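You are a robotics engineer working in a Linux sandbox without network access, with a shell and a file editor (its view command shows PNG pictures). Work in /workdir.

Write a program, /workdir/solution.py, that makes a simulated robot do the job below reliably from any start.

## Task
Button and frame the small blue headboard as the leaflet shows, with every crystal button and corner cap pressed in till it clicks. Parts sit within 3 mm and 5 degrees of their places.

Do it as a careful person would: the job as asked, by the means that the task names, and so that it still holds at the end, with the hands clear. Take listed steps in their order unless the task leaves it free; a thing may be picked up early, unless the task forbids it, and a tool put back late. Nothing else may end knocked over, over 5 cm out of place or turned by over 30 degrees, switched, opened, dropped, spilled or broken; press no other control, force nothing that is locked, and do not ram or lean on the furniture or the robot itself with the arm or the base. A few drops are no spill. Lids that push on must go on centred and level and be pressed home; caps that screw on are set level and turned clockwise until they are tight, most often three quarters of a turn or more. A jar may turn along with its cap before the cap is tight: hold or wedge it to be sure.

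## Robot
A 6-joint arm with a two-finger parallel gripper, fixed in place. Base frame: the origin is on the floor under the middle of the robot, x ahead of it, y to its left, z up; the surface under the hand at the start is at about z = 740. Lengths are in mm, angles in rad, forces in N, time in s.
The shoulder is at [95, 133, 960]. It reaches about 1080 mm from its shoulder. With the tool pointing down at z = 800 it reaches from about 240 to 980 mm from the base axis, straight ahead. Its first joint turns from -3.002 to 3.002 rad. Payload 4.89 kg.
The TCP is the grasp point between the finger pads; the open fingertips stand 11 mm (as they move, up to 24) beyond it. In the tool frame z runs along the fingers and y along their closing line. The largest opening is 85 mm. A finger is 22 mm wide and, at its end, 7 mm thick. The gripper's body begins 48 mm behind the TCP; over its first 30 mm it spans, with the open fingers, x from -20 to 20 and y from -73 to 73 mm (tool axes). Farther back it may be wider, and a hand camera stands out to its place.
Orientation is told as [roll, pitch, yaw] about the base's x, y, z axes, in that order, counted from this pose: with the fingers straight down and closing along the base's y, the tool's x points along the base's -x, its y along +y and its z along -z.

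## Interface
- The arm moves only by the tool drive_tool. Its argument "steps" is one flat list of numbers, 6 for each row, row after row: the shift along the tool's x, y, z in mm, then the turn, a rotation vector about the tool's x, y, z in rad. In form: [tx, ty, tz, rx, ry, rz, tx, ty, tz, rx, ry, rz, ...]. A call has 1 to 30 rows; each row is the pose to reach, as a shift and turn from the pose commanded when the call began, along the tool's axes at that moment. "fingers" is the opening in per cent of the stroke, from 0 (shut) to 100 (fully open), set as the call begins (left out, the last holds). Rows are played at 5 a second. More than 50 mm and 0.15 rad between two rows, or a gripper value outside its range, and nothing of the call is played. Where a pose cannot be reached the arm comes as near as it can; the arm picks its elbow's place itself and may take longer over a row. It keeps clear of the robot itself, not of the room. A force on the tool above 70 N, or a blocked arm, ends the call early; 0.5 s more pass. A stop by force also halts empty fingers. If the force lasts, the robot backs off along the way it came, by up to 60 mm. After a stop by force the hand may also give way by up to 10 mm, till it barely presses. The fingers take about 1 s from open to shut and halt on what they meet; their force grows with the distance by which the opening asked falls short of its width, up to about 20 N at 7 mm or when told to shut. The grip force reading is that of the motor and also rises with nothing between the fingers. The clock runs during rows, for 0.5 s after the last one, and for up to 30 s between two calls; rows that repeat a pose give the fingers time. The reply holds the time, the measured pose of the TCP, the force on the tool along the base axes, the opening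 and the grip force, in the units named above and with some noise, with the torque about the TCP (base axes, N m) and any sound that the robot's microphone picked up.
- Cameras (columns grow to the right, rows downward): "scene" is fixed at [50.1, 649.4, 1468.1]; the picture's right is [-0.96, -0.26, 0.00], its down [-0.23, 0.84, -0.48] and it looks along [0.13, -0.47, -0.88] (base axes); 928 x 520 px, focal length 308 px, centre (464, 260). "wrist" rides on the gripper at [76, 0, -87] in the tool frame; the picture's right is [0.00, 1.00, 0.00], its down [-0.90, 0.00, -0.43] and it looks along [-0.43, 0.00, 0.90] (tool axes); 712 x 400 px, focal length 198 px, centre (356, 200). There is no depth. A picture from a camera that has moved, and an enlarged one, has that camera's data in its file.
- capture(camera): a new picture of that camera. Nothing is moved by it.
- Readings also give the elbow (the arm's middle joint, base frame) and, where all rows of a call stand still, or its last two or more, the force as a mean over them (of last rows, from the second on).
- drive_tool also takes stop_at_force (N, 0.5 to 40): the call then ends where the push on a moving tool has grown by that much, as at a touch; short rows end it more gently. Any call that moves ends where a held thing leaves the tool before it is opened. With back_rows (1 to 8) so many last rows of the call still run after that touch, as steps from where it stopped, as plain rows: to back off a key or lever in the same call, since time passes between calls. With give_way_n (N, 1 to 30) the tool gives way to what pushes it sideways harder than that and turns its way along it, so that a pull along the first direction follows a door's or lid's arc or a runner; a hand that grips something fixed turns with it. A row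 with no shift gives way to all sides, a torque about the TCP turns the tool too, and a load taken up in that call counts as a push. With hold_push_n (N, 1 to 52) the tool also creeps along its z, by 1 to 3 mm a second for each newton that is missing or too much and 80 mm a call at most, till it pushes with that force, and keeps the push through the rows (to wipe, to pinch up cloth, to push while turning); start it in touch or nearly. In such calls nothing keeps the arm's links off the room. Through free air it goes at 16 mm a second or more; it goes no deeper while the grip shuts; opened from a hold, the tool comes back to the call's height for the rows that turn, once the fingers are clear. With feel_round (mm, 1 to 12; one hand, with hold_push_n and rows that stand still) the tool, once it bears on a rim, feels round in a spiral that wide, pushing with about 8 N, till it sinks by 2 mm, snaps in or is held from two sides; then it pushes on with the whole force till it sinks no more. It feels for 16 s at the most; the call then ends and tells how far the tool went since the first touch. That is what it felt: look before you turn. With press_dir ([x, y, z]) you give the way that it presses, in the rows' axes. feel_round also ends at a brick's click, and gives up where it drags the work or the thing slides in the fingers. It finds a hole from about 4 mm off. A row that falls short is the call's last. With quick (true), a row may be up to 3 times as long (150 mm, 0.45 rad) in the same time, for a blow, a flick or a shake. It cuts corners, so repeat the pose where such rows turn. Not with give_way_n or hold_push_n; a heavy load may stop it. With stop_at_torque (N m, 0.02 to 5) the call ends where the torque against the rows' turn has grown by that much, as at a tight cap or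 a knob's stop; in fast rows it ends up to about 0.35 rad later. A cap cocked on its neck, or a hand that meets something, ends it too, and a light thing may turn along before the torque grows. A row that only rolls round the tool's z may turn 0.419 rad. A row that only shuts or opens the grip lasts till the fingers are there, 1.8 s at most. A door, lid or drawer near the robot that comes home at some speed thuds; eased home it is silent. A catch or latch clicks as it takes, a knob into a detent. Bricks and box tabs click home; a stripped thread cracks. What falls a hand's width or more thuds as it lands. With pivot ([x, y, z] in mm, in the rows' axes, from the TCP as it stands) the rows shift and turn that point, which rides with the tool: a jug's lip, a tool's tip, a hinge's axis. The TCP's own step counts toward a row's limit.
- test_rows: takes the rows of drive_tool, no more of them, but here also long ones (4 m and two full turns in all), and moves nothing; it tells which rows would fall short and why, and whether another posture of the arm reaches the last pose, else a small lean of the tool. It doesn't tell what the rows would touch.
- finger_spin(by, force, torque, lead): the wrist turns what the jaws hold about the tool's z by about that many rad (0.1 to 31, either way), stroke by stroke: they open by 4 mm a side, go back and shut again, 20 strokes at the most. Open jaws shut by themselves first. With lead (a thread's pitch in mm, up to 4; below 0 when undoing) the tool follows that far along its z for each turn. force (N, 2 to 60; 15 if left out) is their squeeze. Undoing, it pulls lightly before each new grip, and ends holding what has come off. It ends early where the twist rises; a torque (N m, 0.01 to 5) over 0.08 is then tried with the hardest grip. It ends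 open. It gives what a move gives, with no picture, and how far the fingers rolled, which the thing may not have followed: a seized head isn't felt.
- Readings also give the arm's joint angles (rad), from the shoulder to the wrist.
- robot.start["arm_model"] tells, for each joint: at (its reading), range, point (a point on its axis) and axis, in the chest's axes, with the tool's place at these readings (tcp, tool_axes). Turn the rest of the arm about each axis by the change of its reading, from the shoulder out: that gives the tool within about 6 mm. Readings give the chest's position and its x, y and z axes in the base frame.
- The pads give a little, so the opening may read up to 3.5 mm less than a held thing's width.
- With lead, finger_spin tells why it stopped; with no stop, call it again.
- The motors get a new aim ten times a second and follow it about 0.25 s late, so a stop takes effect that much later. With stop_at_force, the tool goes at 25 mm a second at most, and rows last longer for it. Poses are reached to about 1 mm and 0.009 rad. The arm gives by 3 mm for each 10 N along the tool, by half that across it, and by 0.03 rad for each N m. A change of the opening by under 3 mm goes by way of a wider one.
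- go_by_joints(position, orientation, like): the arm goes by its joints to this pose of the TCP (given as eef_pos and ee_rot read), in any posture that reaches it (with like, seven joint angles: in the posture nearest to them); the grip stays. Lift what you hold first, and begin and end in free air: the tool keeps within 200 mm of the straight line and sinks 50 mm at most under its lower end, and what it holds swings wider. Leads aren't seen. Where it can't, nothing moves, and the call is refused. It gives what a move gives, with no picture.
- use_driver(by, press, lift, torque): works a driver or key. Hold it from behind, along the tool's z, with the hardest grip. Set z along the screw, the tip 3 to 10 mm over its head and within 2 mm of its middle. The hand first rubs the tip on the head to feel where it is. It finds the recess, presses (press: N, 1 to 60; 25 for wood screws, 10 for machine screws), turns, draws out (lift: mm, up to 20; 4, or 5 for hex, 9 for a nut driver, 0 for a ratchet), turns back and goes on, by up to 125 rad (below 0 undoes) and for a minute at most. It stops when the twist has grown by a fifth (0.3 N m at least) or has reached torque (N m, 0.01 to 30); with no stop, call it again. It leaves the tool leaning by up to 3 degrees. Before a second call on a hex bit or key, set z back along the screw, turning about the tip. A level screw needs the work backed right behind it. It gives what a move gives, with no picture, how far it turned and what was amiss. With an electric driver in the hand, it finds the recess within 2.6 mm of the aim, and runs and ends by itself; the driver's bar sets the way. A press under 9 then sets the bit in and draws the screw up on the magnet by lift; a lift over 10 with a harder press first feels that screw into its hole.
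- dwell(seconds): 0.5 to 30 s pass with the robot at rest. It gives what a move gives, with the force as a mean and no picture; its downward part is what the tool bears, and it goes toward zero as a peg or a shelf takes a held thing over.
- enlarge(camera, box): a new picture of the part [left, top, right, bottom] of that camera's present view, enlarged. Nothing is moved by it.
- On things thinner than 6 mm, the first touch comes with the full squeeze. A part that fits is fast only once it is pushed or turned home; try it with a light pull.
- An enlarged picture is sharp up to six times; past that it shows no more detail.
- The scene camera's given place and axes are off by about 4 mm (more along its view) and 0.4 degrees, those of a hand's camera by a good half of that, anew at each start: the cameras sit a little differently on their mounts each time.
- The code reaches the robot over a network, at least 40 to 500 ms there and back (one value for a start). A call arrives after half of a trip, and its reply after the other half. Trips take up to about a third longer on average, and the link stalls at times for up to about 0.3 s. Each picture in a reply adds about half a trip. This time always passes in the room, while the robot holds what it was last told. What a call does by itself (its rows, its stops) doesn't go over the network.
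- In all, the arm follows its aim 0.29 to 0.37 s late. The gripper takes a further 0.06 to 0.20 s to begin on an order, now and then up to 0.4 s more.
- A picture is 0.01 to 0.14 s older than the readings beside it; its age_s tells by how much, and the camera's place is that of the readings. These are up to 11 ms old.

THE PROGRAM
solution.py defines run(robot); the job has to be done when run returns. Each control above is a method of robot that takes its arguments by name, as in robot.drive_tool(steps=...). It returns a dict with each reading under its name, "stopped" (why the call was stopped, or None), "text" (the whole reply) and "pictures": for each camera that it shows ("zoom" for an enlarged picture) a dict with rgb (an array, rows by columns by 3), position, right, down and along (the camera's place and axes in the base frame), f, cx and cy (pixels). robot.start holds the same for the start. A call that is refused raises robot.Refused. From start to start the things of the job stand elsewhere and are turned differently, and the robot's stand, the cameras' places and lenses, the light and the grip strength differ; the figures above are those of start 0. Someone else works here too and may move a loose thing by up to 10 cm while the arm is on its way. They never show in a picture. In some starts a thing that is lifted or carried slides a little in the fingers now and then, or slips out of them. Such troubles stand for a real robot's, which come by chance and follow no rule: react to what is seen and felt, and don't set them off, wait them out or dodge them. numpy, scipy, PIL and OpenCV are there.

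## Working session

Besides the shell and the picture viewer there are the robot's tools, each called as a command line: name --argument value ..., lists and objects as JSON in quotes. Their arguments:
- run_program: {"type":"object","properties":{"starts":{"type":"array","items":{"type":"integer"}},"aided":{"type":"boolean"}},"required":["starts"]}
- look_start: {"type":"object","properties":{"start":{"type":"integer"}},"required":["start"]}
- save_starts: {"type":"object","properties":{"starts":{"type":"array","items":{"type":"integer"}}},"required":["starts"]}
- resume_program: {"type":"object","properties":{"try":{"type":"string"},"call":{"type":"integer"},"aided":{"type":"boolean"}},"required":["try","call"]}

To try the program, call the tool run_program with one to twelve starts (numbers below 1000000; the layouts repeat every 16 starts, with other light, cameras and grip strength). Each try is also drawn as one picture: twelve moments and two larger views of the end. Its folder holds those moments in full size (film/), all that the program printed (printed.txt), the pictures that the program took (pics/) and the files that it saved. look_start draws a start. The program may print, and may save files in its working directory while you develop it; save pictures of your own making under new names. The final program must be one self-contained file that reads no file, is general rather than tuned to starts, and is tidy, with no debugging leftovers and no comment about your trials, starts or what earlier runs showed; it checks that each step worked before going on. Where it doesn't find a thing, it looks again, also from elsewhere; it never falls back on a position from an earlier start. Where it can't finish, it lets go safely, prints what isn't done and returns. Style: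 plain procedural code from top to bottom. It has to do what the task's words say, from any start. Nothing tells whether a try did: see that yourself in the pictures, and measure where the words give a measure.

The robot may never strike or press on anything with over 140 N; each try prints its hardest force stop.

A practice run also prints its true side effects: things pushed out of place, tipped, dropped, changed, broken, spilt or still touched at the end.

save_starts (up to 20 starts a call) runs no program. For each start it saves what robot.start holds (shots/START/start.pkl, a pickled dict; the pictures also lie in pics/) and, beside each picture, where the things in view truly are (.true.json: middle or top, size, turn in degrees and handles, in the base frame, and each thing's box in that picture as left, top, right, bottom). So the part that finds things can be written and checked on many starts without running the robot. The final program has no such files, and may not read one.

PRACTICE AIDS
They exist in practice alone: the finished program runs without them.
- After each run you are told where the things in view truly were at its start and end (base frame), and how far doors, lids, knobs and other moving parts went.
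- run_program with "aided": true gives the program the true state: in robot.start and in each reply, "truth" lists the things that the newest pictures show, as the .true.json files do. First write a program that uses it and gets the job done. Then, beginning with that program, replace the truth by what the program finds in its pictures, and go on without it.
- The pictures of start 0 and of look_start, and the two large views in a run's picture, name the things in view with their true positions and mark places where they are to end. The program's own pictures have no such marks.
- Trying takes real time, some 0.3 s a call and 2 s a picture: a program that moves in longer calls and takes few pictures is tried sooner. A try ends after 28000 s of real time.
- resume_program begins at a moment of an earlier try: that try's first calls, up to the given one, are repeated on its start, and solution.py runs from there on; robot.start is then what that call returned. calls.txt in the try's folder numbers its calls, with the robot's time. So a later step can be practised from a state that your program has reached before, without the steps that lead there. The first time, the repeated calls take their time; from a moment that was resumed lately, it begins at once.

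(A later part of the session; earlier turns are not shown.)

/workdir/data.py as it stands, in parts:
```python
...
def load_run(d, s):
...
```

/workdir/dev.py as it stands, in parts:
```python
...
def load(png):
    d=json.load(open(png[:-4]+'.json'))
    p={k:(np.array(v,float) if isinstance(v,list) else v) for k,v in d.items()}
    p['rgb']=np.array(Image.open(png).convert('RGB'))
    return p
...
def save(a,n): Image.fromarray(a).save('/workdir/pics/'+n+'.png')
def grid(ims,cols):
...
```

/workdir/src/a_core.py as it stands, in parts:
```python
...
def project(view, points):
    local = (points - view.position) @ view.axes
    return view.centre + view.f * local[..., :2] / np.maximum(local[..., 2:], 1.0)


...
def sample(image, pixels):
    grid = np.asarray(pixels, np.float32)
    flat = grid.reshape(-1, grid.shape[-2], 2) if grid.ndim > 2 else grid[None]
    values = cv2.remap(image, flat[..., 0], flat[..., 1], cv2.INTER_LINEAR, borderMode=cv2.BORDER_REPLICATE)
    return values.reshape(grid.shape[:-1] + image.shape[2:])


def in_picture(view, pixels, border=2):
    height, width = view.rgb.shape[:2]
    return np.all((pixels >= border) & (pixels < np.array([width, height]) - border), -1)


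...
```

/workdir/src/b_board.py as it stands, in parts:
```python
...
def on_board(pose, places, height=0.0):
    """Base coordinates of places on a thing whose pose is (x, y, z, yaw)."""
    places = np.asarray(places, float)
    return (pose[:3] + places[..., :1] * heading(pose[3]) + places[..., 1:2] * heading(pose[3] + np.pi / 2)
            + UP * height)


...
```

```bash
cd /workdir && ls -la . src runs | head -80 && cat src/a_core.py
```

```text
.:
total 76
drwxr-xr-x  7 agent agent  4096 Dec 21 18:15 .
drwxr-xr-x 22 root  root   4096 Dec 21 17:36 ..
-rw-r--r--  1 agent agent  2437 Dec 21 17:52 ba.py
-rwxr-xr-x  1 agent agent   111 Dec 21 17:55 build.sh
-rw-r--r--  1 agent agent   176 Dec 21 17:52 cal3.npy
-rw-r--r--  1 agent agent   557 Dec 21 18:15 data.py
-rw-r--r--  1 agent agent  1151 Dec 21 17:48 dev.py
-rw-r--r--  1 agent agent  1551 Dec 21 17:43 lib0.py
drwxr-xr-x  2 agent agent  4096 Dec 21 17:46 pics
drwxr-xr-x 18 agent agent  4096 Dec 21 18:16 runs
-rw-r--r--  1 agent agent   592 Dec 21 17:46 sheet.py
drwxr-xr-x 18 agent agent  4096 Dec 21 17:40 shots
-rw-r--r--  1 agent agent 16871 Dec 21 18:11 solution.py
drwxr-xr-x  2 agent agent  4096 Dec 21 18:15 src
drwxr-xr-x  3 agent agent  4096 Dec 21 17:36 start0

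runs:
total 72
drwxr-xr-x 18 agent agent 4096 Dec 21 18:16 .
drwxr-xr-x  7 agent agent 4096 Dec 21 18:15 ..
drwxr-xr-x  4 agent agent 4096 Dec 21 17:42 002_start15
drwxr-xr-x  4 agent agent 4096 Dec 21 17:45 003_start6
drwxr-xr-x  4 agent agent 4096 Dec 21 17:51 004_start3
drwxr-xr-x  4 agent agent 4096 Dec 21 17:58 005_start3
drwxr-xr-x  4 agent agent 4096 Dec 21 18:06 006_start3
drwxr-xr-x  4 agent agent 4096 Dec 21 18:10 007_start15
drwxr-xr-x  4 agent agent 4096 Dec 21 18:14 008_start10
drwxr-xr-x  4 agent agent 4096 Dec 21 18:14 008_start13
drwxr-xr-x  4 agent agent 4096 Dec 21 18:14 008_start2
drwxr-xr-x  4 agent agent 4096 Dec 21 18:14 008_start8
drwxr-xr-x  4 agent agent 4096 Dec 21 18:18 009_start16
drwxr-xr-x  4 agent agent 4096 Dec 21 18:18 009_start20
drwxr-xr-x  4 agent agent 4096 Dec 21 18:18 009_start22
drwxr-xr-x  4 agent agent 4096 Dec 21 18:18 009_start25
drwxr-xr-x  4 agent agent 4096 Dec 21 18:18 009_start27
drwxr-xr-x  4 agent agent 4096 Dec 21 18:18 009_start28

src:
total 44
drwxr-xr-x 2 agent agent 4096 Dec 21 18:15 .
drwxr-xr-x 7 agent agent 4096 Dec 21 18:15 ..
-rw-r--r-- 1 agent agent 8430 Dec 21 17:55 a_core.py
-rw-r--r-- 1 agent agent 6222 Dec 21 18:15 b_board.py
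-rw-r--r-- 1 agent agent 2219 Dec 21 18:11 x_collect.py
-rw-r--r-- 1 agent agent 2194 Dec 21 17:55 x_exp1.py
-rw-r--r-- 1 agent agent 3772 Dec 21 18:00 x_exp2.py
-rw-r--r-- 1 agent agent  802 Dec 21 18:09 x_exp3.py
"""Button and frame the small headboard: amber buttons, clear buttons, long rails, short rails, caps."""
from types import SimpleNamespace

import cv2
import numpy as np
from scipy.optimize import least_squares
from scipy.spatial.transform import Rotation

UP = np.array([0.0, 0.0, 1.0])
TOOL_DOWN = np.diag([-1.0, 1.0, -1.0])
GIVE = np.array([0.15, 0.15, 0.3])      # mm per N along the tool's axes


class Trouble(Exception):
    """A step that cannot be finished."""


# ---------------------------------------------------------------- geometry

def unit(v):
    return v / np.maximum(np.linalg.norm(v, axis=-1, keepdims=True), 1e-9)


def turn(vector):
    return Rotation.from_rotvec(vector).as_matrix()


def heading(angle):
    angle = np.asarray(angle, float)
    return np.stack([np.cos(angle), np.sin(angle), 0 * angle], -1)


def bearing(v):
    return np.arctan2(v[..., 1], v[..., 0])


def wrap(angle, period=2 * np.pi):
    return (angle + period / 2) % period - period / 2


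def hand(yaw, lean=0.0):
    """Tool axes with the jaws level; a positive lean tips the fingers towards the camera's side."""
    return turn(UP * yaw) @ turn([0.0, lean, 0.0]) @ TOOL_DOWN


def tip_reach(opening):
    """How far the fingertips stand beyond the TCP."""
    return np.sqrt(57.1 ** 2 - (opening / 2 - 4.9) ** 2) - 32.5


# ---------------------------------------------------------------- arm

def measure_arm(model, chest):
    """Link lengths of the arm from its joint axes."""
    point = np.array(model["point"])[[0, 1, 3, 4, 5, 6]] + chest
    normal = np.array(model["axis"][1])
    tcp = np.array(model["tcp"]) + chest
    tool_z = np.array(model["tool_axes"][2])

    def in_plane(v):
        return np.linalg.norm(v - normal * (v @ normal))

    tool = (tcp - point[4]) @ tool_z
    wrist = tcp - tool_z * tool
    return SimpleNamespace(base=point[0], upper=in_plane(point[2] - point[1]), fore=in_plane(point[3] - point[2]),
                           side=(wrist - point[0]) @ normal, neck=in_plane(wrist - point[3]), tool=tool,
                           spin_limit=model["range"][6][1])


def solve_arm(arm, p, R):
    """Posture for tool poses: reach to spare, the last joint's angle and places along the wrist."""
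    x, z = R[..., :, 0], R[..., :, 2]
    wrist = p - arm.tool * z
    flat = wrist - arm.base
    swing = bearing(flat) - np.arcsin(np.clip(arm.side / np.hypot(flat[..., 0], flat[..., 1]), -1, 1))
    normal = heading(swing + np.pi / 2)
    out = unit(np.cross(z, normal))
    knuckle = wrist - arm.neck * out
    span = np.linalg.norm(knuckle - arm.side * normal - arm.base, axis=-1)
    spin = np.arctan2(np.sum(np.cross(out, -x) * z, -1), np.sum(-x * out, -1))
    return SimpleNamespace(spare=arm.upper + arm.fore - span, spin=spin, out=out, wrist=wrist, knuckle=knuckle,
                           normal=normal)


def spun(arm, p, z, spin):
    """Tool axes with the given z and the given angle of the last joint."""
    out = solve_arm(arm, p, np.stack([z, z, z], -1)).out
    x = -turn(z * spin) @ out
    return np.stack([x, np.cross(z, x), z], -1)


def take_reading(w, reply):
    w.reply = reply
    w.p = np.array(reply["eef_pos"], float)
    w.R = Rotation.from_euler("xyz", reply["ee_rot"]).as_matrix() @ TOOL_DOWN
    w.force = np.array(reply["wrist_force"], float)
    w.opening = reply["opening"]
    return reply


def drive(w, poses, opening=None, **options):
    """Play poses given in the base frame as rows; rows count from the commanded pose, which a push shifts."""
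    if opening is not None:
        options["fingers"] = float(np.clip(opening / 0.85, 0, 100))
    for first in range(0, len(poses), 30):
        start_p, start_R = (w.p, w.R) if first == 0 else poses[first - 1]
        if first == 0 and np.linalg.norm(w.force) > 5:
            start_p = w.p - w.R @ (GIVE * (w.force @ w.R))
        rows = [np.r_[(p - start_p) @ start_R, Rotation.from_matrix(start_R.T @ R).as_rotvec()]
                for p, R in poses[first:first + 30]]
        reply = take_reading(w, w.robot.drive_tool(steps=[float(v) for v in np.ravel(rows)], **options))
        if reply["stopped"]:
            break
    return reply


def path(w, start, goal, step=40.0, swing=0.13):
    """Poses on a straight line; the tool rolls the way round that its last joint allows."""
    (p0, R0), (p1, R1) = start, goal
    spin0, spin1 = solve_arm(w.arm, p0, R0).spin, solve_arm(w.arm, p1, R1).spin
    count = max(1, int(np.ceil(np.linalg.norm(p1 - p0) / step)))
    while True:
        poses = []
        for t in np.arange(1, count + 1) / count:
            p = p0 + t * (p1 - p0)
            poses.append((p, spun(w.arm, p, unit(R0[:, 2] + t * (R1[:, 2] - R0[:, 2])), spin0 + t * (spin1 - spin0))))
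        turns = Rotation.from_matrix([R0] + [R for _, R in poses])
        largest = (turns[:-1].inv() * turns[1:]).magnitude().max()
        if largest <= swing:
            return poses
        count = int(np.ceil(count * largest / swing * 1.02))


def move(w, p, R=None, step=40.0, swing=0.13, rest=1, **options):
    poses = path(w, (w.p, w.R), (np.asarray(p, float), w.R if R is None else R), step, swing)
    return drive(w, poses + poses[-1:] * rest, **options)


def set_fingers(w, opening):
    return drive(w, [(w.p, w.R)] * 3, opening=opening)


# ---------------------------------------------------------------- pictures

def project(view, points):
    local = (points - view.position) @ view.axes
    return view.centre + view.f * local[..., :2] / np.maximum(local[..., 2:], 1.0)


def sight_lines(view, pixels):
    flat = (np.asarray(pixels, float) - view.centre) / view.f
    return np.concatenate([flat, np.ones_like(flat[..., :1])], -1) @ view.axes.T


def on_level(view, pixels, z):
    lines = sight_lines(view, pixels)
    return view.position + lines * ((z - view.position[2]) / lines[..., 2:])


def as_view(picture):
    return SimpleNamespace(rgb=np.asarray(picture["rgb"]).astype(np.float32), position=np.array(picture["position"], float),
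                           axes=np.stack([picture["right"], picture["down"], picture["along"]], 1).astype(float),
                           f=float(picture["f"]), centre=np.array([picture["cx"], picture["cy"]]) - 0.5)


def remounted(view, error):
    """The view with the camera's mounting error (shift and turn in its own axes) put right."""
    return SimpleNamespace(**{**vars(view), "position": view.position + view.axes @ error[:3],
                              "axes": view.axes @ turn(error[3:6])})


def sample(image, pixels):
    grid = np.asarray(pixels, np.float32)
    flat = grid.reshape(-1, grid.shape[-2], 2) if grid.ndim > 2 else grid[None]
    values = cv2.remap(image, flat[..., 0], flat[..., 1], cv2.INTER_LINEAR, borderMode=cv2.BORDER_REPLICATE)
    return values.reshape(grid.shape[:-1] + image.shape[2:])


def in_picture(view, pixels, border=2):
    height, width = view.rgb.shape[:2]
    return np.all((pixels >= border) & (pixels < np.array([width, height]) - border), -1)


def photo(w, target=None, zoom=1.0):
    """A picture of the hand's camera, enlarged around a point of the room."""
    lens = w.lens
    if target is None:
        picture = w.robot.capture(camera="wrist")["pictures"]["wrist"]
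    else:
        now = SimpleNamespace(position=w.p + w.R @ lens.position, axes=w.R @ lens.axes, f=lens.f, centre=lens.centre)
        size = lens.size / zoom
        corner = np.clip(project(now, np.asarray(target, float)) - size / 2, 0, lens.size - size)
        picture = w.robot.enlarge(camera="wrist", box=[float(v) for v in np.r_[corner, corner + size]])["pictures"]["zoom"]
    view = remounted(as_view(picture), w.mount_error)
    view.tool_p, view.tool_R, view.opening = w.p, w.R, w.opening
    return view


def camera_pose(w, target, R, distance):
    """TCP place from which the camera sees the target clear of the fingers."""
    return target - R @ (w.lens.position + distance * np.array([-0.09, 0.0, 1.0]))


def begin(robot):
    w = SimpleNamespace(robot=robot, mount_error=np.zeros(6))
    take_reading(w, robot.start)
    w.arm = measure_arm(robot.start["arm_model"], np.array(robot.start["chest position"], float))
    view = as_view(robot.start["pictures"]["wrist"])
    w.lens = SimpleNamespace(position=(view.position - w.p) @ w.R, axes=w.R.T @ view.axes, f=view.f, centre=view.centre,
                             size=np.array(view.rgb.shape[1::-1], float))
    return w
```

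```bash
cd /workdir && cat src/b_board.py && cat src/x_collect.py && cat data.py dev.py build.sh
```

```text
# ---------------------------------------------------------------- the headboard

AMBER_SEATS = [(0, 55), (34, 0), (-34, 0), (0, -55)]
CLEAR_SEATS = [(68, 55), (-68, 55), (102, 0), (-102, 0), (68, -55), (-68, -55)]
SOCKETS = np.array(AMBER_SEATS + CLEAR_SEATS, float)
SOCKET_HEIGHT = 28.0
TABLE_GUESS = 740.0


def on_board(pose, places, height=0.0):
    """Base coordinates of places on a thing whose pose is (x, y, z, yaw)."""
    places = np.asarray(places, float)
    return (pose[:3] + places[..., :1] * heading(pose[3]) + places[..., 1:2] * heading(pose[3] + np.pi / 2)
            + UP * height)


def spot_cushion(view, z):
    """Rough pose of the blue cushion in a picture, or None."""
    rgb = cv2.GaussianBlur(view.rgb, (0, 0), 1) + 4
    blue = ((rgb[..., 2] > 1.5 * rgb[..., 0]) & (rgb[..., 2] > 1.2 * rgb[..., 1])).astype(np.uint8)
    blue = cv2.morphologyEx(blue, cv2.MORPH_CLOSE, np.ones((3, 3)))
    best, best_miss = None, 140.0
    for outline in cv2.findContours(blue, cv2.RETR_EXTERNAL, cv2.CHAIN_APPROX_NONE)[0]:
        if len(outline) < 40 or sight_lines(view, outline[:, 0])[:, 2].max() > -0.1:
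            continue
        (x, y), (length, width), angle = cv2.minAreaRect(on_level(view, outline[:, 0], z)[:, :2].astype(np.float32))
        if length < width:
            length, width, angle = width, length, angle + 90
        miss = abs(length - 278) + abs(width - 184)
        if miss < best_miss and np.hypot(x, y) < 1100:
            yaw = np.radians(angle)
            yaw += np.pi * (heading(yaw + np.pi / 2)[:2] @ [x, y] < 0)
            best, best_miss = np.array([x, y, z, wrap(yaw)]), miss
    return best


def ring_map(view, middle, half, scale=0.5):
    """Picture of a level square of the room, and how much each place in it looks like a socket's ring."""
    ticks = np.arange(-half, half + scale / 2, scale)
    grid = middle + np.stack(np.broadcast_arrays(ticks[None], ticks[:, None], 0.0), -1)
    pixels = project(view, grid)
    red = np.log(sample(view.rgb[..., 0], pixels) + 25)
    offsets = np.arange(-9, 9 + scale / 2, scale)
    radius = np.hypot(offsets[None], offsets[:, None])
    zones = [radius < 2.6, (radius > 3.9) & (radius < 5.9), (radius > 7.3) & (radius < 9)]
    hole, ring, cloth = [cv2.filter2D(red, -1, (zone / zone.sum()).astype(np.float32)) for zone in zones]
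    return grid, np.minimum(ring - hole, ring - cloth) * in_picture(view, pixels, 10)


def match_sockets(view, pose):
    """Pose of the socket pattern that lies near a rough pose, and how well it matches."""
    grid, likeness = ring_map(view, pose[:3], 190, 1.0)
    likeness = cv2.dilate(np.clip(likeness, 0, 0.7).astype(np.float32), np.ones((3, 3)))
    best = (0.0, pose)
    for yaw in pose[3] + np.arange(-0.2, 0.2, 0.015):
        offsets = np.rint(on_board(np.array([0, 0, 0, yaw]), SOCKETS)[:, :2]).astype(int)
        total = sum(likeness[120 + dy:261 + dy, 120 + dx:261 + dx] for dx, dy in offsets)
        row, column = np.unravel_index(total.argmax(), total.shape)
        if total.max() > best[0]:
            best = (total.max(), np.r_[grid[120 + row, 120 + column], yaw])
    return best


def hole_centre(view, guess, radius, search):
    """Pixel of the middle of a dark round hole in a level face near the guess, or None."""
    scale = 0.25
    ticks = np.arange(-search, search + scale / 2, scale)
    red = np.log(cv2.GaussianBlur(view.rgb[..., 0], (0, 0), 0.6) + 25)
    around = heading(np.arange(32) * np.pi / 16)
    middles = guess + np.stack(np.broadcast_arrays(ticks[None], ticks[:, None], 0.0), -1).reshape(-1, 1, 3)
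    steps = (sample(red, project(view, middles + around * (radius + 0.8)))
             - sample(red, project(view, middles + around * (radius - 0.8))))
    middle = middles[np.clip(steps, -1, 0.5).mean(1).argmax(), 0]
    radii = radius + np.arange(-1.5, 1.55, 0.1)
    pixels = project(view, middle + around[:, None] * radii[:, None])
    if not in_picture(view, pixels).all():
        return None
    slope = np.diff(np.exp(sample(red, pixels)), axis=1).clip(0) ** 2
    rise = sample(red, pixels[:, -6]) - sample(red, pixels[:, 5])
    edge = slope @ (radii[1:] - 0.05) / (slope.sum(1) + 1e-6)
    good = rise > 0.15
    if good.sum() < 22:
        return None
    fit = least_squares(lambda x: around[good, :2] @ x[:2] + x[2] - edge[good], [0, 0, radius], loss="soft_l1", f_scale=0.1)
    return project(view, middle + np.r_[fit.x[:2], 0]) if np.median(np.abs(fit.fun)) < 0.25 else None


def fit_board(views, pose):
    """The headboard's pose and the camera's mounting error from the sockets seen in several views."""
    seen = []
    for view in views:
        score, rough = match_sockets(view, pose)
        if score < 1.5:
            continue
        for index, guess in enumerate(on_board(rough, SOCKETS)):
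            pixel = hole_centre(view, guess, 3.4, 3.0)
            if pixel is not None:
                seen.append((view, index, pixel))
        pose = np.r_[rough[:2], pose[2], rough[3]]

    def misses(x):
        sockets = on_board(x[6:], SOCKETS)
        apart = [project(remounted(view, x), sockets[index]) - pixel for view, index, pixel in seen]
        return np.r_[np.ravel(apart), x[:3] * 0.04, x[3:6] * 25]

    fit = least_squares(misses, np.r_[np.zeros(6), pose], loss="soft_l1", f_scale=0.3, x_scale=[1, 1, 1, 0.005, 0.005, 0.005, 1, 1, 1, 0.005])
    close = np.hypot(*fit.fun[:-6].reshape(-1, 2).T) < 0.8
    print('fit', len(seen), close.sum(), np.median(np.abs(fit.fun)).round(3), fit.x.round(4)) #DBG
    return fit.x[6:], fit.x[:6], close.sum()


def find_board(w):
    """Find the headboard and calibrate the hand's camera on its sockets."""
    z = TABLE_GUESS + SOCKET_HEIGHT
    pose = spot_cushion(as_view(w.robot.start["pictures"]["scene"]), z)
    away = pose[3] + np.pi / 2
    views = []
    for yaw, lean in ((0, 0.0), (1.45, -0.4), (1.45, 0.12), (-1.45, 0.12), (-1.45, -0.4), (0, -0.5)):
        R = hand(away + yaw, lean)
        target = pose[:3] - 25 * heading(away)
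        move(w, camera_pose(w, target, R, 270), R, opening=85, rest=2)
        views.append(photo(w, pose[:3], 2))
    w.board, w.mount_error, count = fit_board(views, pose)
    w.table = w.board[2] - SOCKET_HEIGHT

import pickle
def view_from(w, target, distance, yaw, side=0.0):
    inward = unit((w.arm.base - target) * [1, 1, 0])
    for lean in np.arange(0, 0.9, 0.05):
        R = turn(np.cross(UP, inward) * lean) @ hand(yaw)
        p = camera_pose(w, target, R, distance) + R[:, 1] * side
        if solve_arm(w.arm, p, R).spare > 25:
            return p, R
def run(robot):
    w=begin(robot)
    log=[]; truth={}
    def shot(tag,target,zoom,info=None):
        lens=w.lens
        now = SimpleNamespace(position=w.p + w.R @ lens.position, axes=w.R @ lens.axes, f=lens.f, centre=lens.centre)
        size = lens.size / zoom
        corner = np.clip(project(now, np.asarray(target, float)) - size / 2, 0, lens.size - size)
        r = robot.enlarge(camera="wrist", box=[float(v) for v in np.r_[corner, corner + size]])
        for t in r['truth']: truth[(t['name'],tuple(t['centre']))]=t
        log.append(dict(tag=tag,p=w.p,R=w.R,opening=w.opening,info=info,target=target))
    find_board(w)
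    away=w.board[3]+np.pi/2
    for u,v in ((400,-130),(400,130),(120,130),(120,-130),(-160,-130),(-160,130),(-440,130),(-440,-130)):
        T=on_board(w.board,(u,v)); T[2]=w.table
        p,R=view_from(w,T,410,away)
        move(w,p,R,rest=2); shot('survey',T,2)
    things=sorted(truth.values(),key=lambda t:bearing(np.array(t['centre'])),reverse=True)
    for t in things:
        B=np.array(t['centre'])
        if 'button' in t['name'] and 'block' not in t['name'] or 'cap' in t['name']:
            if t['tilt']==0 and np.random.rand()<0.3 and 'button' in t['name']: continue
            for side in (-65,65):
                p,R=view_from(w,B,195,away,side)
                move(w,p,R,rest=2); shot('close',B,4,t)
    for t in things:
        B=np.array(t['centre'])
        if 'rail' in t['name'] and B[0]<1200 and (B-w.board[:3])@heading(w.board[3])<560 and B[2]<754:
            yaw=away+wrap(np.radians(t['yaw'])-away,np.pi)
            for e in (-1,1):
                E=B+heading(yaw)*e*(t['size'][0]/2-60)
                p,R=view_from(w,E,250,yaw)
                move(w,p,R,rest=2); shot('rail',E,2,t)
    pickle.dump(dict(log=log,truth=list(truth.values()),board=w.board,err=w.mount_error),open('data.pkl','wb'))
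import pickle, glob, numpy as np, dev, cv2
from types import SimpleNamespace
def load_run(d, s):
    D=pickle.load(open(d+'/data.pkl','rb'))
    files=sorted(glob.glob(d+'/pics/*zoom.png'))
    n=len(files)-len(D['log'])
    D['calib']=[s.remounted(s.as_view(dev.load(f)),D['err']) for f in files[:n]]
    D['views']=[]
    for f,l in zip(files[n:],D['log']):
        v=s.remounted(s.as_view(dev.load(f)),D['err']); v.tool_p,v.tool_R,v.opening=l['p'],l['R'],l['opening']; v.tag=l['tag']; v.info=l['info']; v.file=f
        D['views'].append(v)
    return D
import numpy as np, cv2, json, pickle, glob, os
from PIL import Image
def load(png):
    d=json.load(open(png[:-4]+'.json'))
    p={k:(np.array(v,float) if isinstance(v,list) else v) for k,v in d.items()}
    p['rgb']=np.array(Image.open(png).convert('RGB'))
    return p
def project(pic,P):
    d=np.array(P,float)-pic['position']
    z=d@pic['along']
    return np.stack([pic['cx']+pic['f']*(d@pic['right'])/z,pic['cy']+pic['f']*(d@pic['down'])/z],-1)
def ortho(pic,o,ang,w,h,z,res=1.0):
    c,s=np.cos(ang),np.sin(ang)
    u,v=np.meshgrid((np.arange(w)-w/2)*res,-(np.arange(h)-h/2)*res)
    P=np.stack([o[0]+c*u-s*v,o[1]+s*u+c*v,np.full(u.shape,z)],-1)
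    q=project(pic,P).astype(np.float32)
    return cv2.remap(pic['rgb'],q[...,0],q[...,1],cv2.INTER_LINEAR)
def save(a,n): Image.fromarray(a).save('/workdir/pics/'+n+'.png')
def grid(ims,cols):
    h=max(i.shape[0] for i in ims); w=max(i.shape[1] for i in ims)
    rows=(len(ims)+cols-1)//cols
    W=np.zeros((rows*h,cols*w,3),np.uint8)
    for k,i in enumerate(ims):
        if i.ndim==2: i=np.dstack([i]*3)
        W[k//cols*h:k//cols*h+i.shape[0],k%cols*w:k%cols*w+i.shape[1]]=i
    return W
#!/bin/bash
cd /workdir; cat "$@" > solution.py; python3 -c "import ast;ast.parse(open('solution.py').read())"
```

View /workdir/start0/pics/000_scene.png

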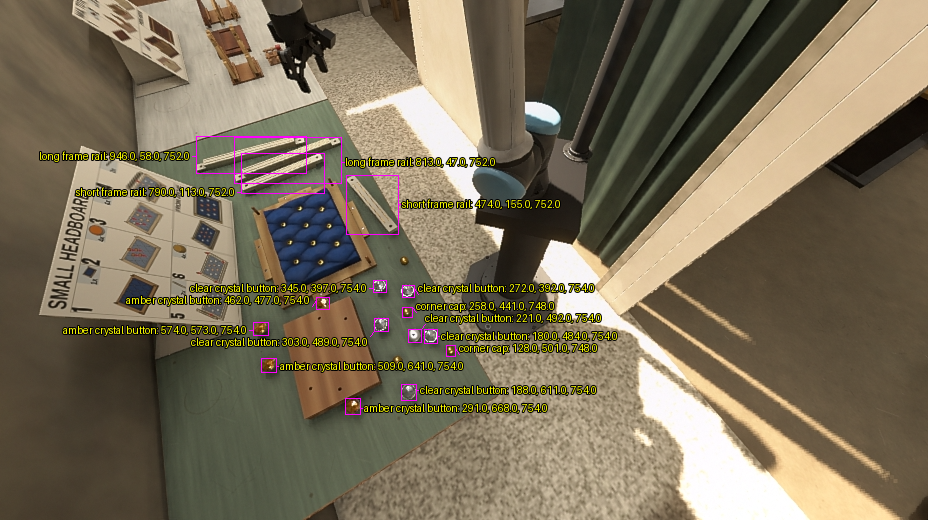

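```bash
cd /workdir && cat src/x_exp2.py src/x_exp3.py; ls runs/008_start2/pics | head -30; cat sheet.py; ls shots/0 shots/0/pics; python3 -c "
import pickle
D=pickle.load(open('runs/008_start2/data.pkl','rb'))
for t in D['truth']: print(t)
"
```

```text
import pickle
def settle(w, p, R, tol=0.5):
    for _ in range(4):
        if np.linalg.norm(w.p - p) < tol: break
        move(w, p, R, rest=0)
    print('settled', (w.p-p).round(2))
def show(w, tag=''):
    r=w.reply
    extra=[l[:70] for l in r['text'].split('\n') if not l.startswith(('clock','eef','ee_rot','wrist_f','moment','opening','finger_f','joint','elbow','chest'))]
    print(tag, w.p, w.force, w.opening, extra)
def near(w,P,d=20):
    r=w.robot.capture(camera='scene')
    print([(x['name'],x['centre'],x['yaw'],x['tilt'],x['foot_top_z']) for x in r['truth'] if np.hypot(*(np.array(x['centre'])-P)[:2])<d])
    return r['truth']
def run(robot):
    w=begin(SimpleNamespace(start=pickle.load(open('/workdir/shots/3/start.pkl','rb')))) if False else None
    w=SimpleNamespace(robot=robot)
    w.arm=SimpleNamespace(base=np.array([60,0,960.]),upper=425.,fore=392.,side=134.,neck=100.,tool=242.,spin_limit=3.054)
    w.lens=SimpleNamespace(position=np.array([76,0,-87.]),axes=np.array([[0,1,0],[-.9021,0,-.4314],[-.4314,0,.9021]]).T,f=197.7,centre=np.array([355.5,199.5]),size=np.array([712.,400]))
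    w.mount_error=np.array([-1.6832,-.4409,.9762,-.0029,.0048,-.0024]); w.board=np.array([660.26,305.43,767.37,-.7784])
    take_reading(w,robot.dwell(seconds=0.5))
    away=w.board[3]+np.pi/2
    R=hand(away)
    for k in (1,0):
        Sk=on_board(w.board,SOCKETS[k])
        move(w,np.r_[Sk[:2],830],R,opening=0,rest=5)
        move(w,np.r_[Sk[:2],809],R); settle(w,np.r_[Sk[:2],809],R)
        if k==1:
            for j in range(22):
                r=take_reading(w,robot.drive_tool(steps=[0,0,1.0,0,0,0]*3)); show(w,'down')
                if w.force[2]>40: break
            print(r.keys())
        else:
            move(w,np.r_[Sk[:2],780],R,step=3,stop_at_force=35); show(w,'down'); print(w.reply['text'], w.reply.keys())
        move(w,np.r_[Sk[:2],850],R,opening=0)
        T=near(w,Sk)
    for name,place,along in (('long',(0,-111),0),('long',(0,111),0),('short',(-156,0),1)):
        t=[t for t in T if name in t['name'] and t['centre'][2]<753 and t['centre'][2]>750][0]
        B=np.array(t['centre']); yaw=away+wrap(np.radians(t['yaw'])-away,np.pi)
        lean=-0.35 if B[0]>950 else 0
        R=hand(yaw,lean)
        g=np.r_[B[:2],752]-R[:,2]*(tip_reach(28)-6)
        move(w,g+UP*90,R,opening=50)
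        move(w,g+UP*30,R); settle(w,g+UP*30,R)
        move(w,g,R); settle(w,g,R)
        set_fingers(w,0); show(w,'grip')
        off=(np.r_[B[:2],752]-w.p)@w.R
        move(w,g+UP*90,R,step=20); show(w,'lifted')
        photo(w)
        R=hand(w.board[3]+along*np.pi/2,lean)
        D=on_board(w.board,place); D[2]=752+12
        g=D-R@off
        move(w,g+UP*80,R)
        move(w,g+UP*42,R); settle(w,g+UP*42,R)
        photo(w)
        for j in range(30):
            d=(-UP*2)@w.R
            r=take_reading(w,robot.drive_tool(steps=[*map(float,d),0,0,0]*2)); show(w,'down')
            if w.force[2]>15: break
        move(w,w.p+UP*0.1,R)
        set_fingers(w,36)
        move(w,w.p+UP*80,R)
        T=near(w,D)
    t=[t for t in T if 'cap' in t['name']][0]; B=np.array(t['centre']); R=hand(away-0.6)
    g=np.r_[B[:2],743+tip_reach(22)]
    move(w,g+UP*90,R,opening=36)
    move(w,g+UP*30,R); settle(w,g+UP*30,R)
    move(w,g,R); settle(w,g,R)
    set_fingers(w,0); show(w,'grip')
    off=(np.r_[B[:2],740]-w.p)@w.R
    move(w,g+UP*90,R,step=20); show(w,'lifted')
    D=on_board(w.board,(-156,-111)); D[2]=790
    g=D-R@off
    move(w,g+UP*40,R); move(w,g,R); settle(w,g,R)
    photo(w,D,4)
    for j in range(30):
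        r=take_reading(w,robot.drive_tool(steps=[0,0,1.5,0,0,0]*3)); show(w,'down')
        if w.force[2]>35: break
    move(w,w.p+UP*0.1,R)
    set_fingers(w,36)
    move(w,w.p+UP*80,R)
    photo(w,D,3)
    T=near(w,D)
def run(robot):
    w=begin(robot)
    sc=as_view(robot.start['pictures']['scene'])
    P=np.array([430,600,1080.])
    d=unit(P-sc.position)
    z=unit(np.cross(d,np.cross(np.array([.5,1,0]),d)))
    if z[1]<0: z=-z
    P=P+z*70
    for k,(x,op) in enumerate(((-d,45),(-d,0),(np.cross(z,d),45))):
        R=np.stack([x,np.cross(z,x),z],1)
        r=take_reading(w,robot.go_by_joints(position=list(map(float,P)),orientation=list(map(float,Rotation.from_matrix(R@TOOL_DOWN).as_euler('xyz')))))
        set_fingers(w,op)
        c=project(sc,P-z*110)
        robot.enlarge(camera='scene',box=[float(v) for v in (c[0]-390,c[1]-220,c[0]+390,c[1]+220)] if False else [float(v) for v in (max(0,c[0]-330),max(0,c[1]-185),c[0]+330,min(520,c[1]+185))])
        print(repr((w.p.tolist(),w.R.round(4).tolist())))
000_scene.json
000_scene.png
000_wrist.json
000_wrist.png
002_zoom.json
002_zoom.png
005_zoom.json
005_zoom.png
007_zoom.json
007_zoom.png
010_zoom.json
010_zoom.png
012_zoom.json
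012_zoom.png
015_zoom.json
015_zoom.png
018_zoom.json
018_zoom.png
020_zoom.json
020_zoom.png
022_zoom.json
022_zoom.png
025_zoom.json
025_zoom.png
027_zoom.json
027_zoom.png
030_zoom.json
030_zoom.png
032_zoom.json
032_zoom.png
import sys
from PIL import Image, ImageDraw
def sheet(files,out,cols=3,w=620):
    ims=[Image.open(f).convert('RGB') for f in files]
    h=max(int(w*i.height/i.width) for i in ims)
    rows=(len(ims)+cols-1)//cols
    W=Image.new('RGB',(cols*w,rows*h))
    for k,(im,f) in enumerate(zip(ims,files)):
        t=im.resize((w,int(w*im.height/im.width)),Image.LANCZOS)
        ImageDraw.Draw(t).text((3,3),f.split('/')[-1],fill=(255,255,0))
        W.paste(t,((k%cols)*w,(k//cols)*h))
    W.save(out)
if __name__=='__main__':
    sheet(sys.argv[4:],sys.argv[1],int(sys.argv[2]),int(sys.argv[3]))
shots/0:
pics
start.pkl

shots/0/pics:
000_scene.json
000_scene.png
000_scene.true.json
000_wrist.json
000_wrist.png
000_wrist.true.json
{'name': 'long frame rail', 'centre': [975.0, 1.0, 752.0], 'size': [340.0, 28.0, 24.0], 'yaw': 42.0, 'tilt': 0, 'foot_top_z': [740.0, 764.0]}
{'name': 'short frame rail', 'centre': [903.0, 152.0, 752.0], 'size': [250.0, 28.0, 24.0], 'yaw': 43.0, 'tilt': 0, 'foot_top_z': [740.0, 764.0]}
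{'name': 'long frame rail', 'centre': [1068.0, -55.0, 752.0], 'size': [340.0, 28.0, 24.0], 'yaw': 50.0, 'tilt': 0, 'foot_top_z': [740.0, 764.0]}
{'name': 'short frame rail', 'centre': [906.0, 45.0, 752.0], 'size': [250.0, 28.0, 24.0], 'yaw': 54.0, 'tilt': 0, 'foot_top_z': [740.0, 764.0]}
{'name': 'clear crystal button', 'centre': [426.0, 698.0, 754.0], 'size': [30.0, 30.0, 27.0], 'yaw': -45.0, 'tilt': 0, 'foot_top_z': [740.0, 767.0]}
{'name': 'clear crystal button', 'centre': [417.0, 383.0, 754.0], 'size': [30.0, 30.0, 27.0], 'yaw': 76.0, 'tilt': 0, 'foot_top_z': [740.0, 767.0]}
{'name': 'clear crystal button', 'centre': [636.0, 505.0, 754.0], 'size': [30.0, 30.0, 27.0], 'yaw': -152.0, 'tilt': 0, 'foot_top_z': [740.0, 767.0]}
{'name': 'clear crystal button', 'centre': [434.0, 314.0, 754.0], 'size': [30.0, 30.0, 27.0], 'yaw': -59.0, 'tilt': 0, 'foot_top_z': [740.0, 767.0]}
{'name': 'clear crystal button', 'centre': [528.0, 665.0, 754.0], 'size': [30.0, 30.0, 27.0], 'yaw': 3.0, 'tilt': 0, 'foot_top_z': [740.0, 767.0]}
{'name': 'clear crystal button', 'centre': [543.0, 403.0, 757.0], 'size': [30.0, 30.0, 27.0], 'yaw': -142.0, 'tilt': 128, 'foot_top_z': [735.0, 779.0]}
{'name': 'amber crystal button', 'centre': [583.0, 447.0, 754.0], 'size': [30.0, 30.0, 27.0], 'yaw': 57.0, 'tilt': 0, 'foot_top_z': [740.0, 767.0]}
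{'name': 'amber crystal button', 'centre': [379.0, 487.0, 754.0], 'size': [30.0, 30.0, 27.0], 'yaw': -103.0, 'tilt': 0, 'foot_top_z': [740.0, 767.0]}
{'name': 'amber crystal button', 'centre': [332.0, 339.0, 754.0], 'size': [30.0, 30.0, 27.0], 'yaw': 28.0, 'tilt': 0, 'foot_top_z': [740.0, 767.0]}
{'name': 'amber crystal button', 'centre': [565.0, 610.0, 754.0], 'size': [30.0, 30.0, 27.0], 'yaw': -125.0, 'tilt': 0, 'foot_top_z': [740.0, 767.0]}
{'name': 'corner cap', 'centre': [312.0, 474.0, 748.0], 'size': [22.0, 22.0, 17.0], 'yaw': 66.0, 'tilt': 0, 'foot_top_z': [740.0, 757.0]}
{'name': 'corner cap', 'centre': [313.0, 386.0, 748.0], 'size': [22.0, 22.0, 17.0], 'yaw': -157.0, 'tilt': 0, 'foot_top_z': [740.0, 757.0]}
```

```bash
cd /workdir && cat > t1.py <<'E'
import importlib, solution as s, data, dev, numpy as np, cv2, glob
runs=sorted(glob.glob('runs/008*')+glob.glob('runs/009*'))
ims=[]
for d in runs[:6]:
    D=data.load_run(d,s)
    b=D['board']
    u,v=np.meshgrid(np.arange(-640,640,2.0),np.arange(340,-340,-2.0))
    P=s.on_board(b,np.stack([u,v],-1)); P[...,2]=752
    best=np.full(u.shape,1e9); out=np.zeros(u.shape+(3,),np.float32)
    for vw in D['views']:
        if vw.tag!='survey': continue
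        px=s.project(vw,P); ok=s.in_picture(vw,px)
        dist=np.linalg.norm((P-vw.position)[...,:2],axis=-1)
        m=ok&(dist<best); best[m]=dist[m]; out[m]=s.sample(vw.rgb,px)[m]
    ims.append(out.astype(np.uint8))
dev.save(dev.grid(ims,2),'t1')
E
python3 t1.py
```

```text
(no output)
```

View /workdir/pics/t1.png

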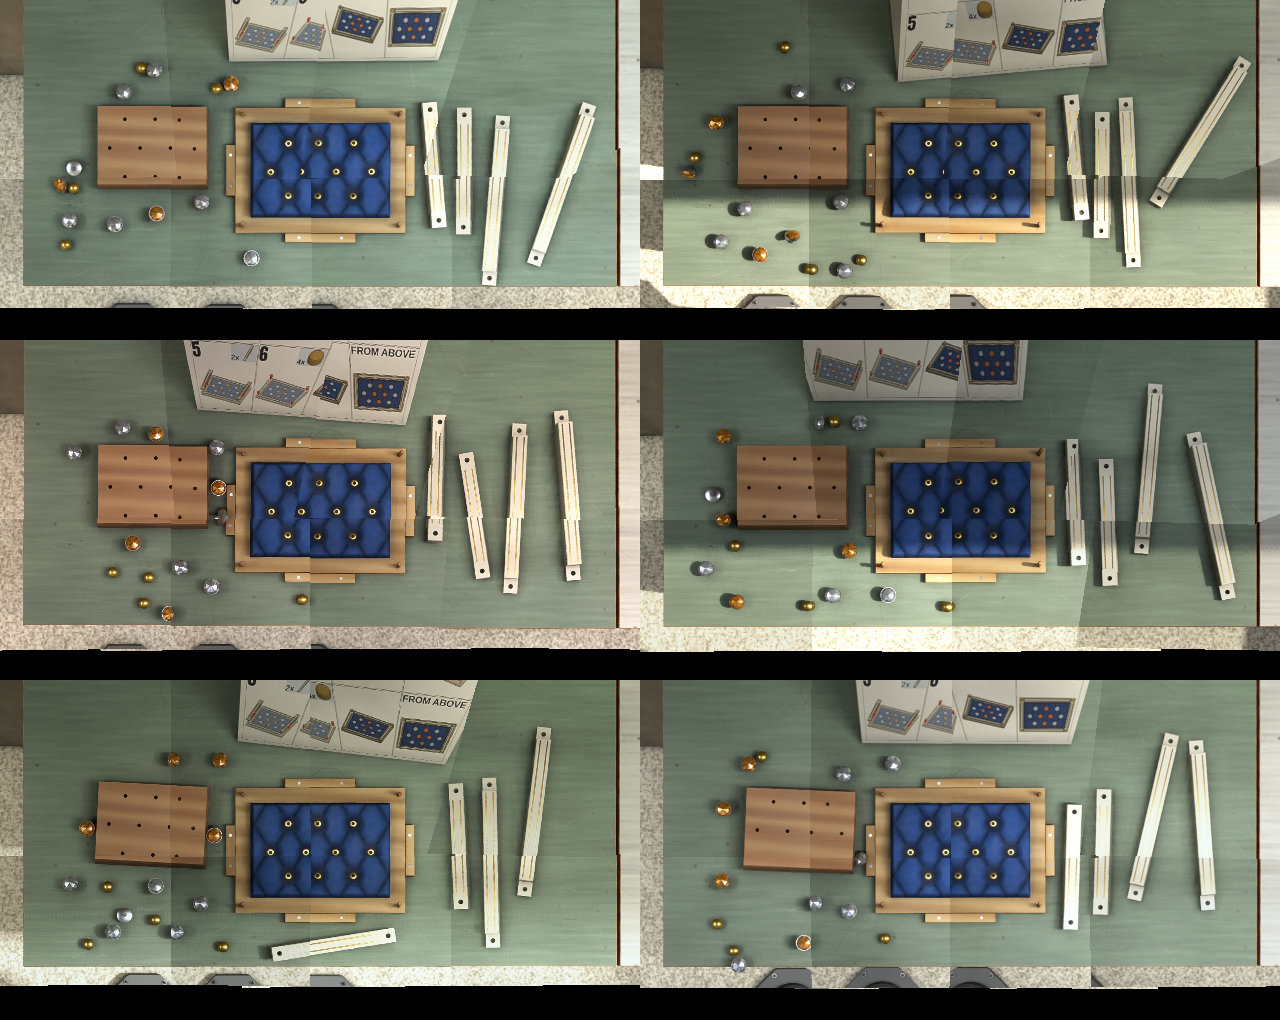

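```bash
cd /workdir && cat > t2.py <<'E'
import importlib, solution as s, data, dev, numpy as np, cv2, glob
runs=sorted(glob.glob('runs/008*')+glob.glob('runs/009*'))
ims=[]
for d in runs:
    D=data.load_run(d,s)
    for vw in D['views']:
        if vw.tag!='close': continue
        t=vw.info
        if t['tilt']==0 and np.random.rand()<0.93: continue
        c=s.project(vw,np.array(t['centre']))
        im=cv2.getRectSubPix(vw.rgb,(170,170),tuple(map(float,c))).astype(np.uint8)
        cv2.putText(im,f"{d[-2:]} {t['name'][:5]} {t['tilt']}",(2,12),0,0.45,(255,255,0))
        ims.append(im)
print(len(ims))
dev.save(dev.grid(ims[:56],8),'t1')
E
python3 t2.py
```

```text
44
```

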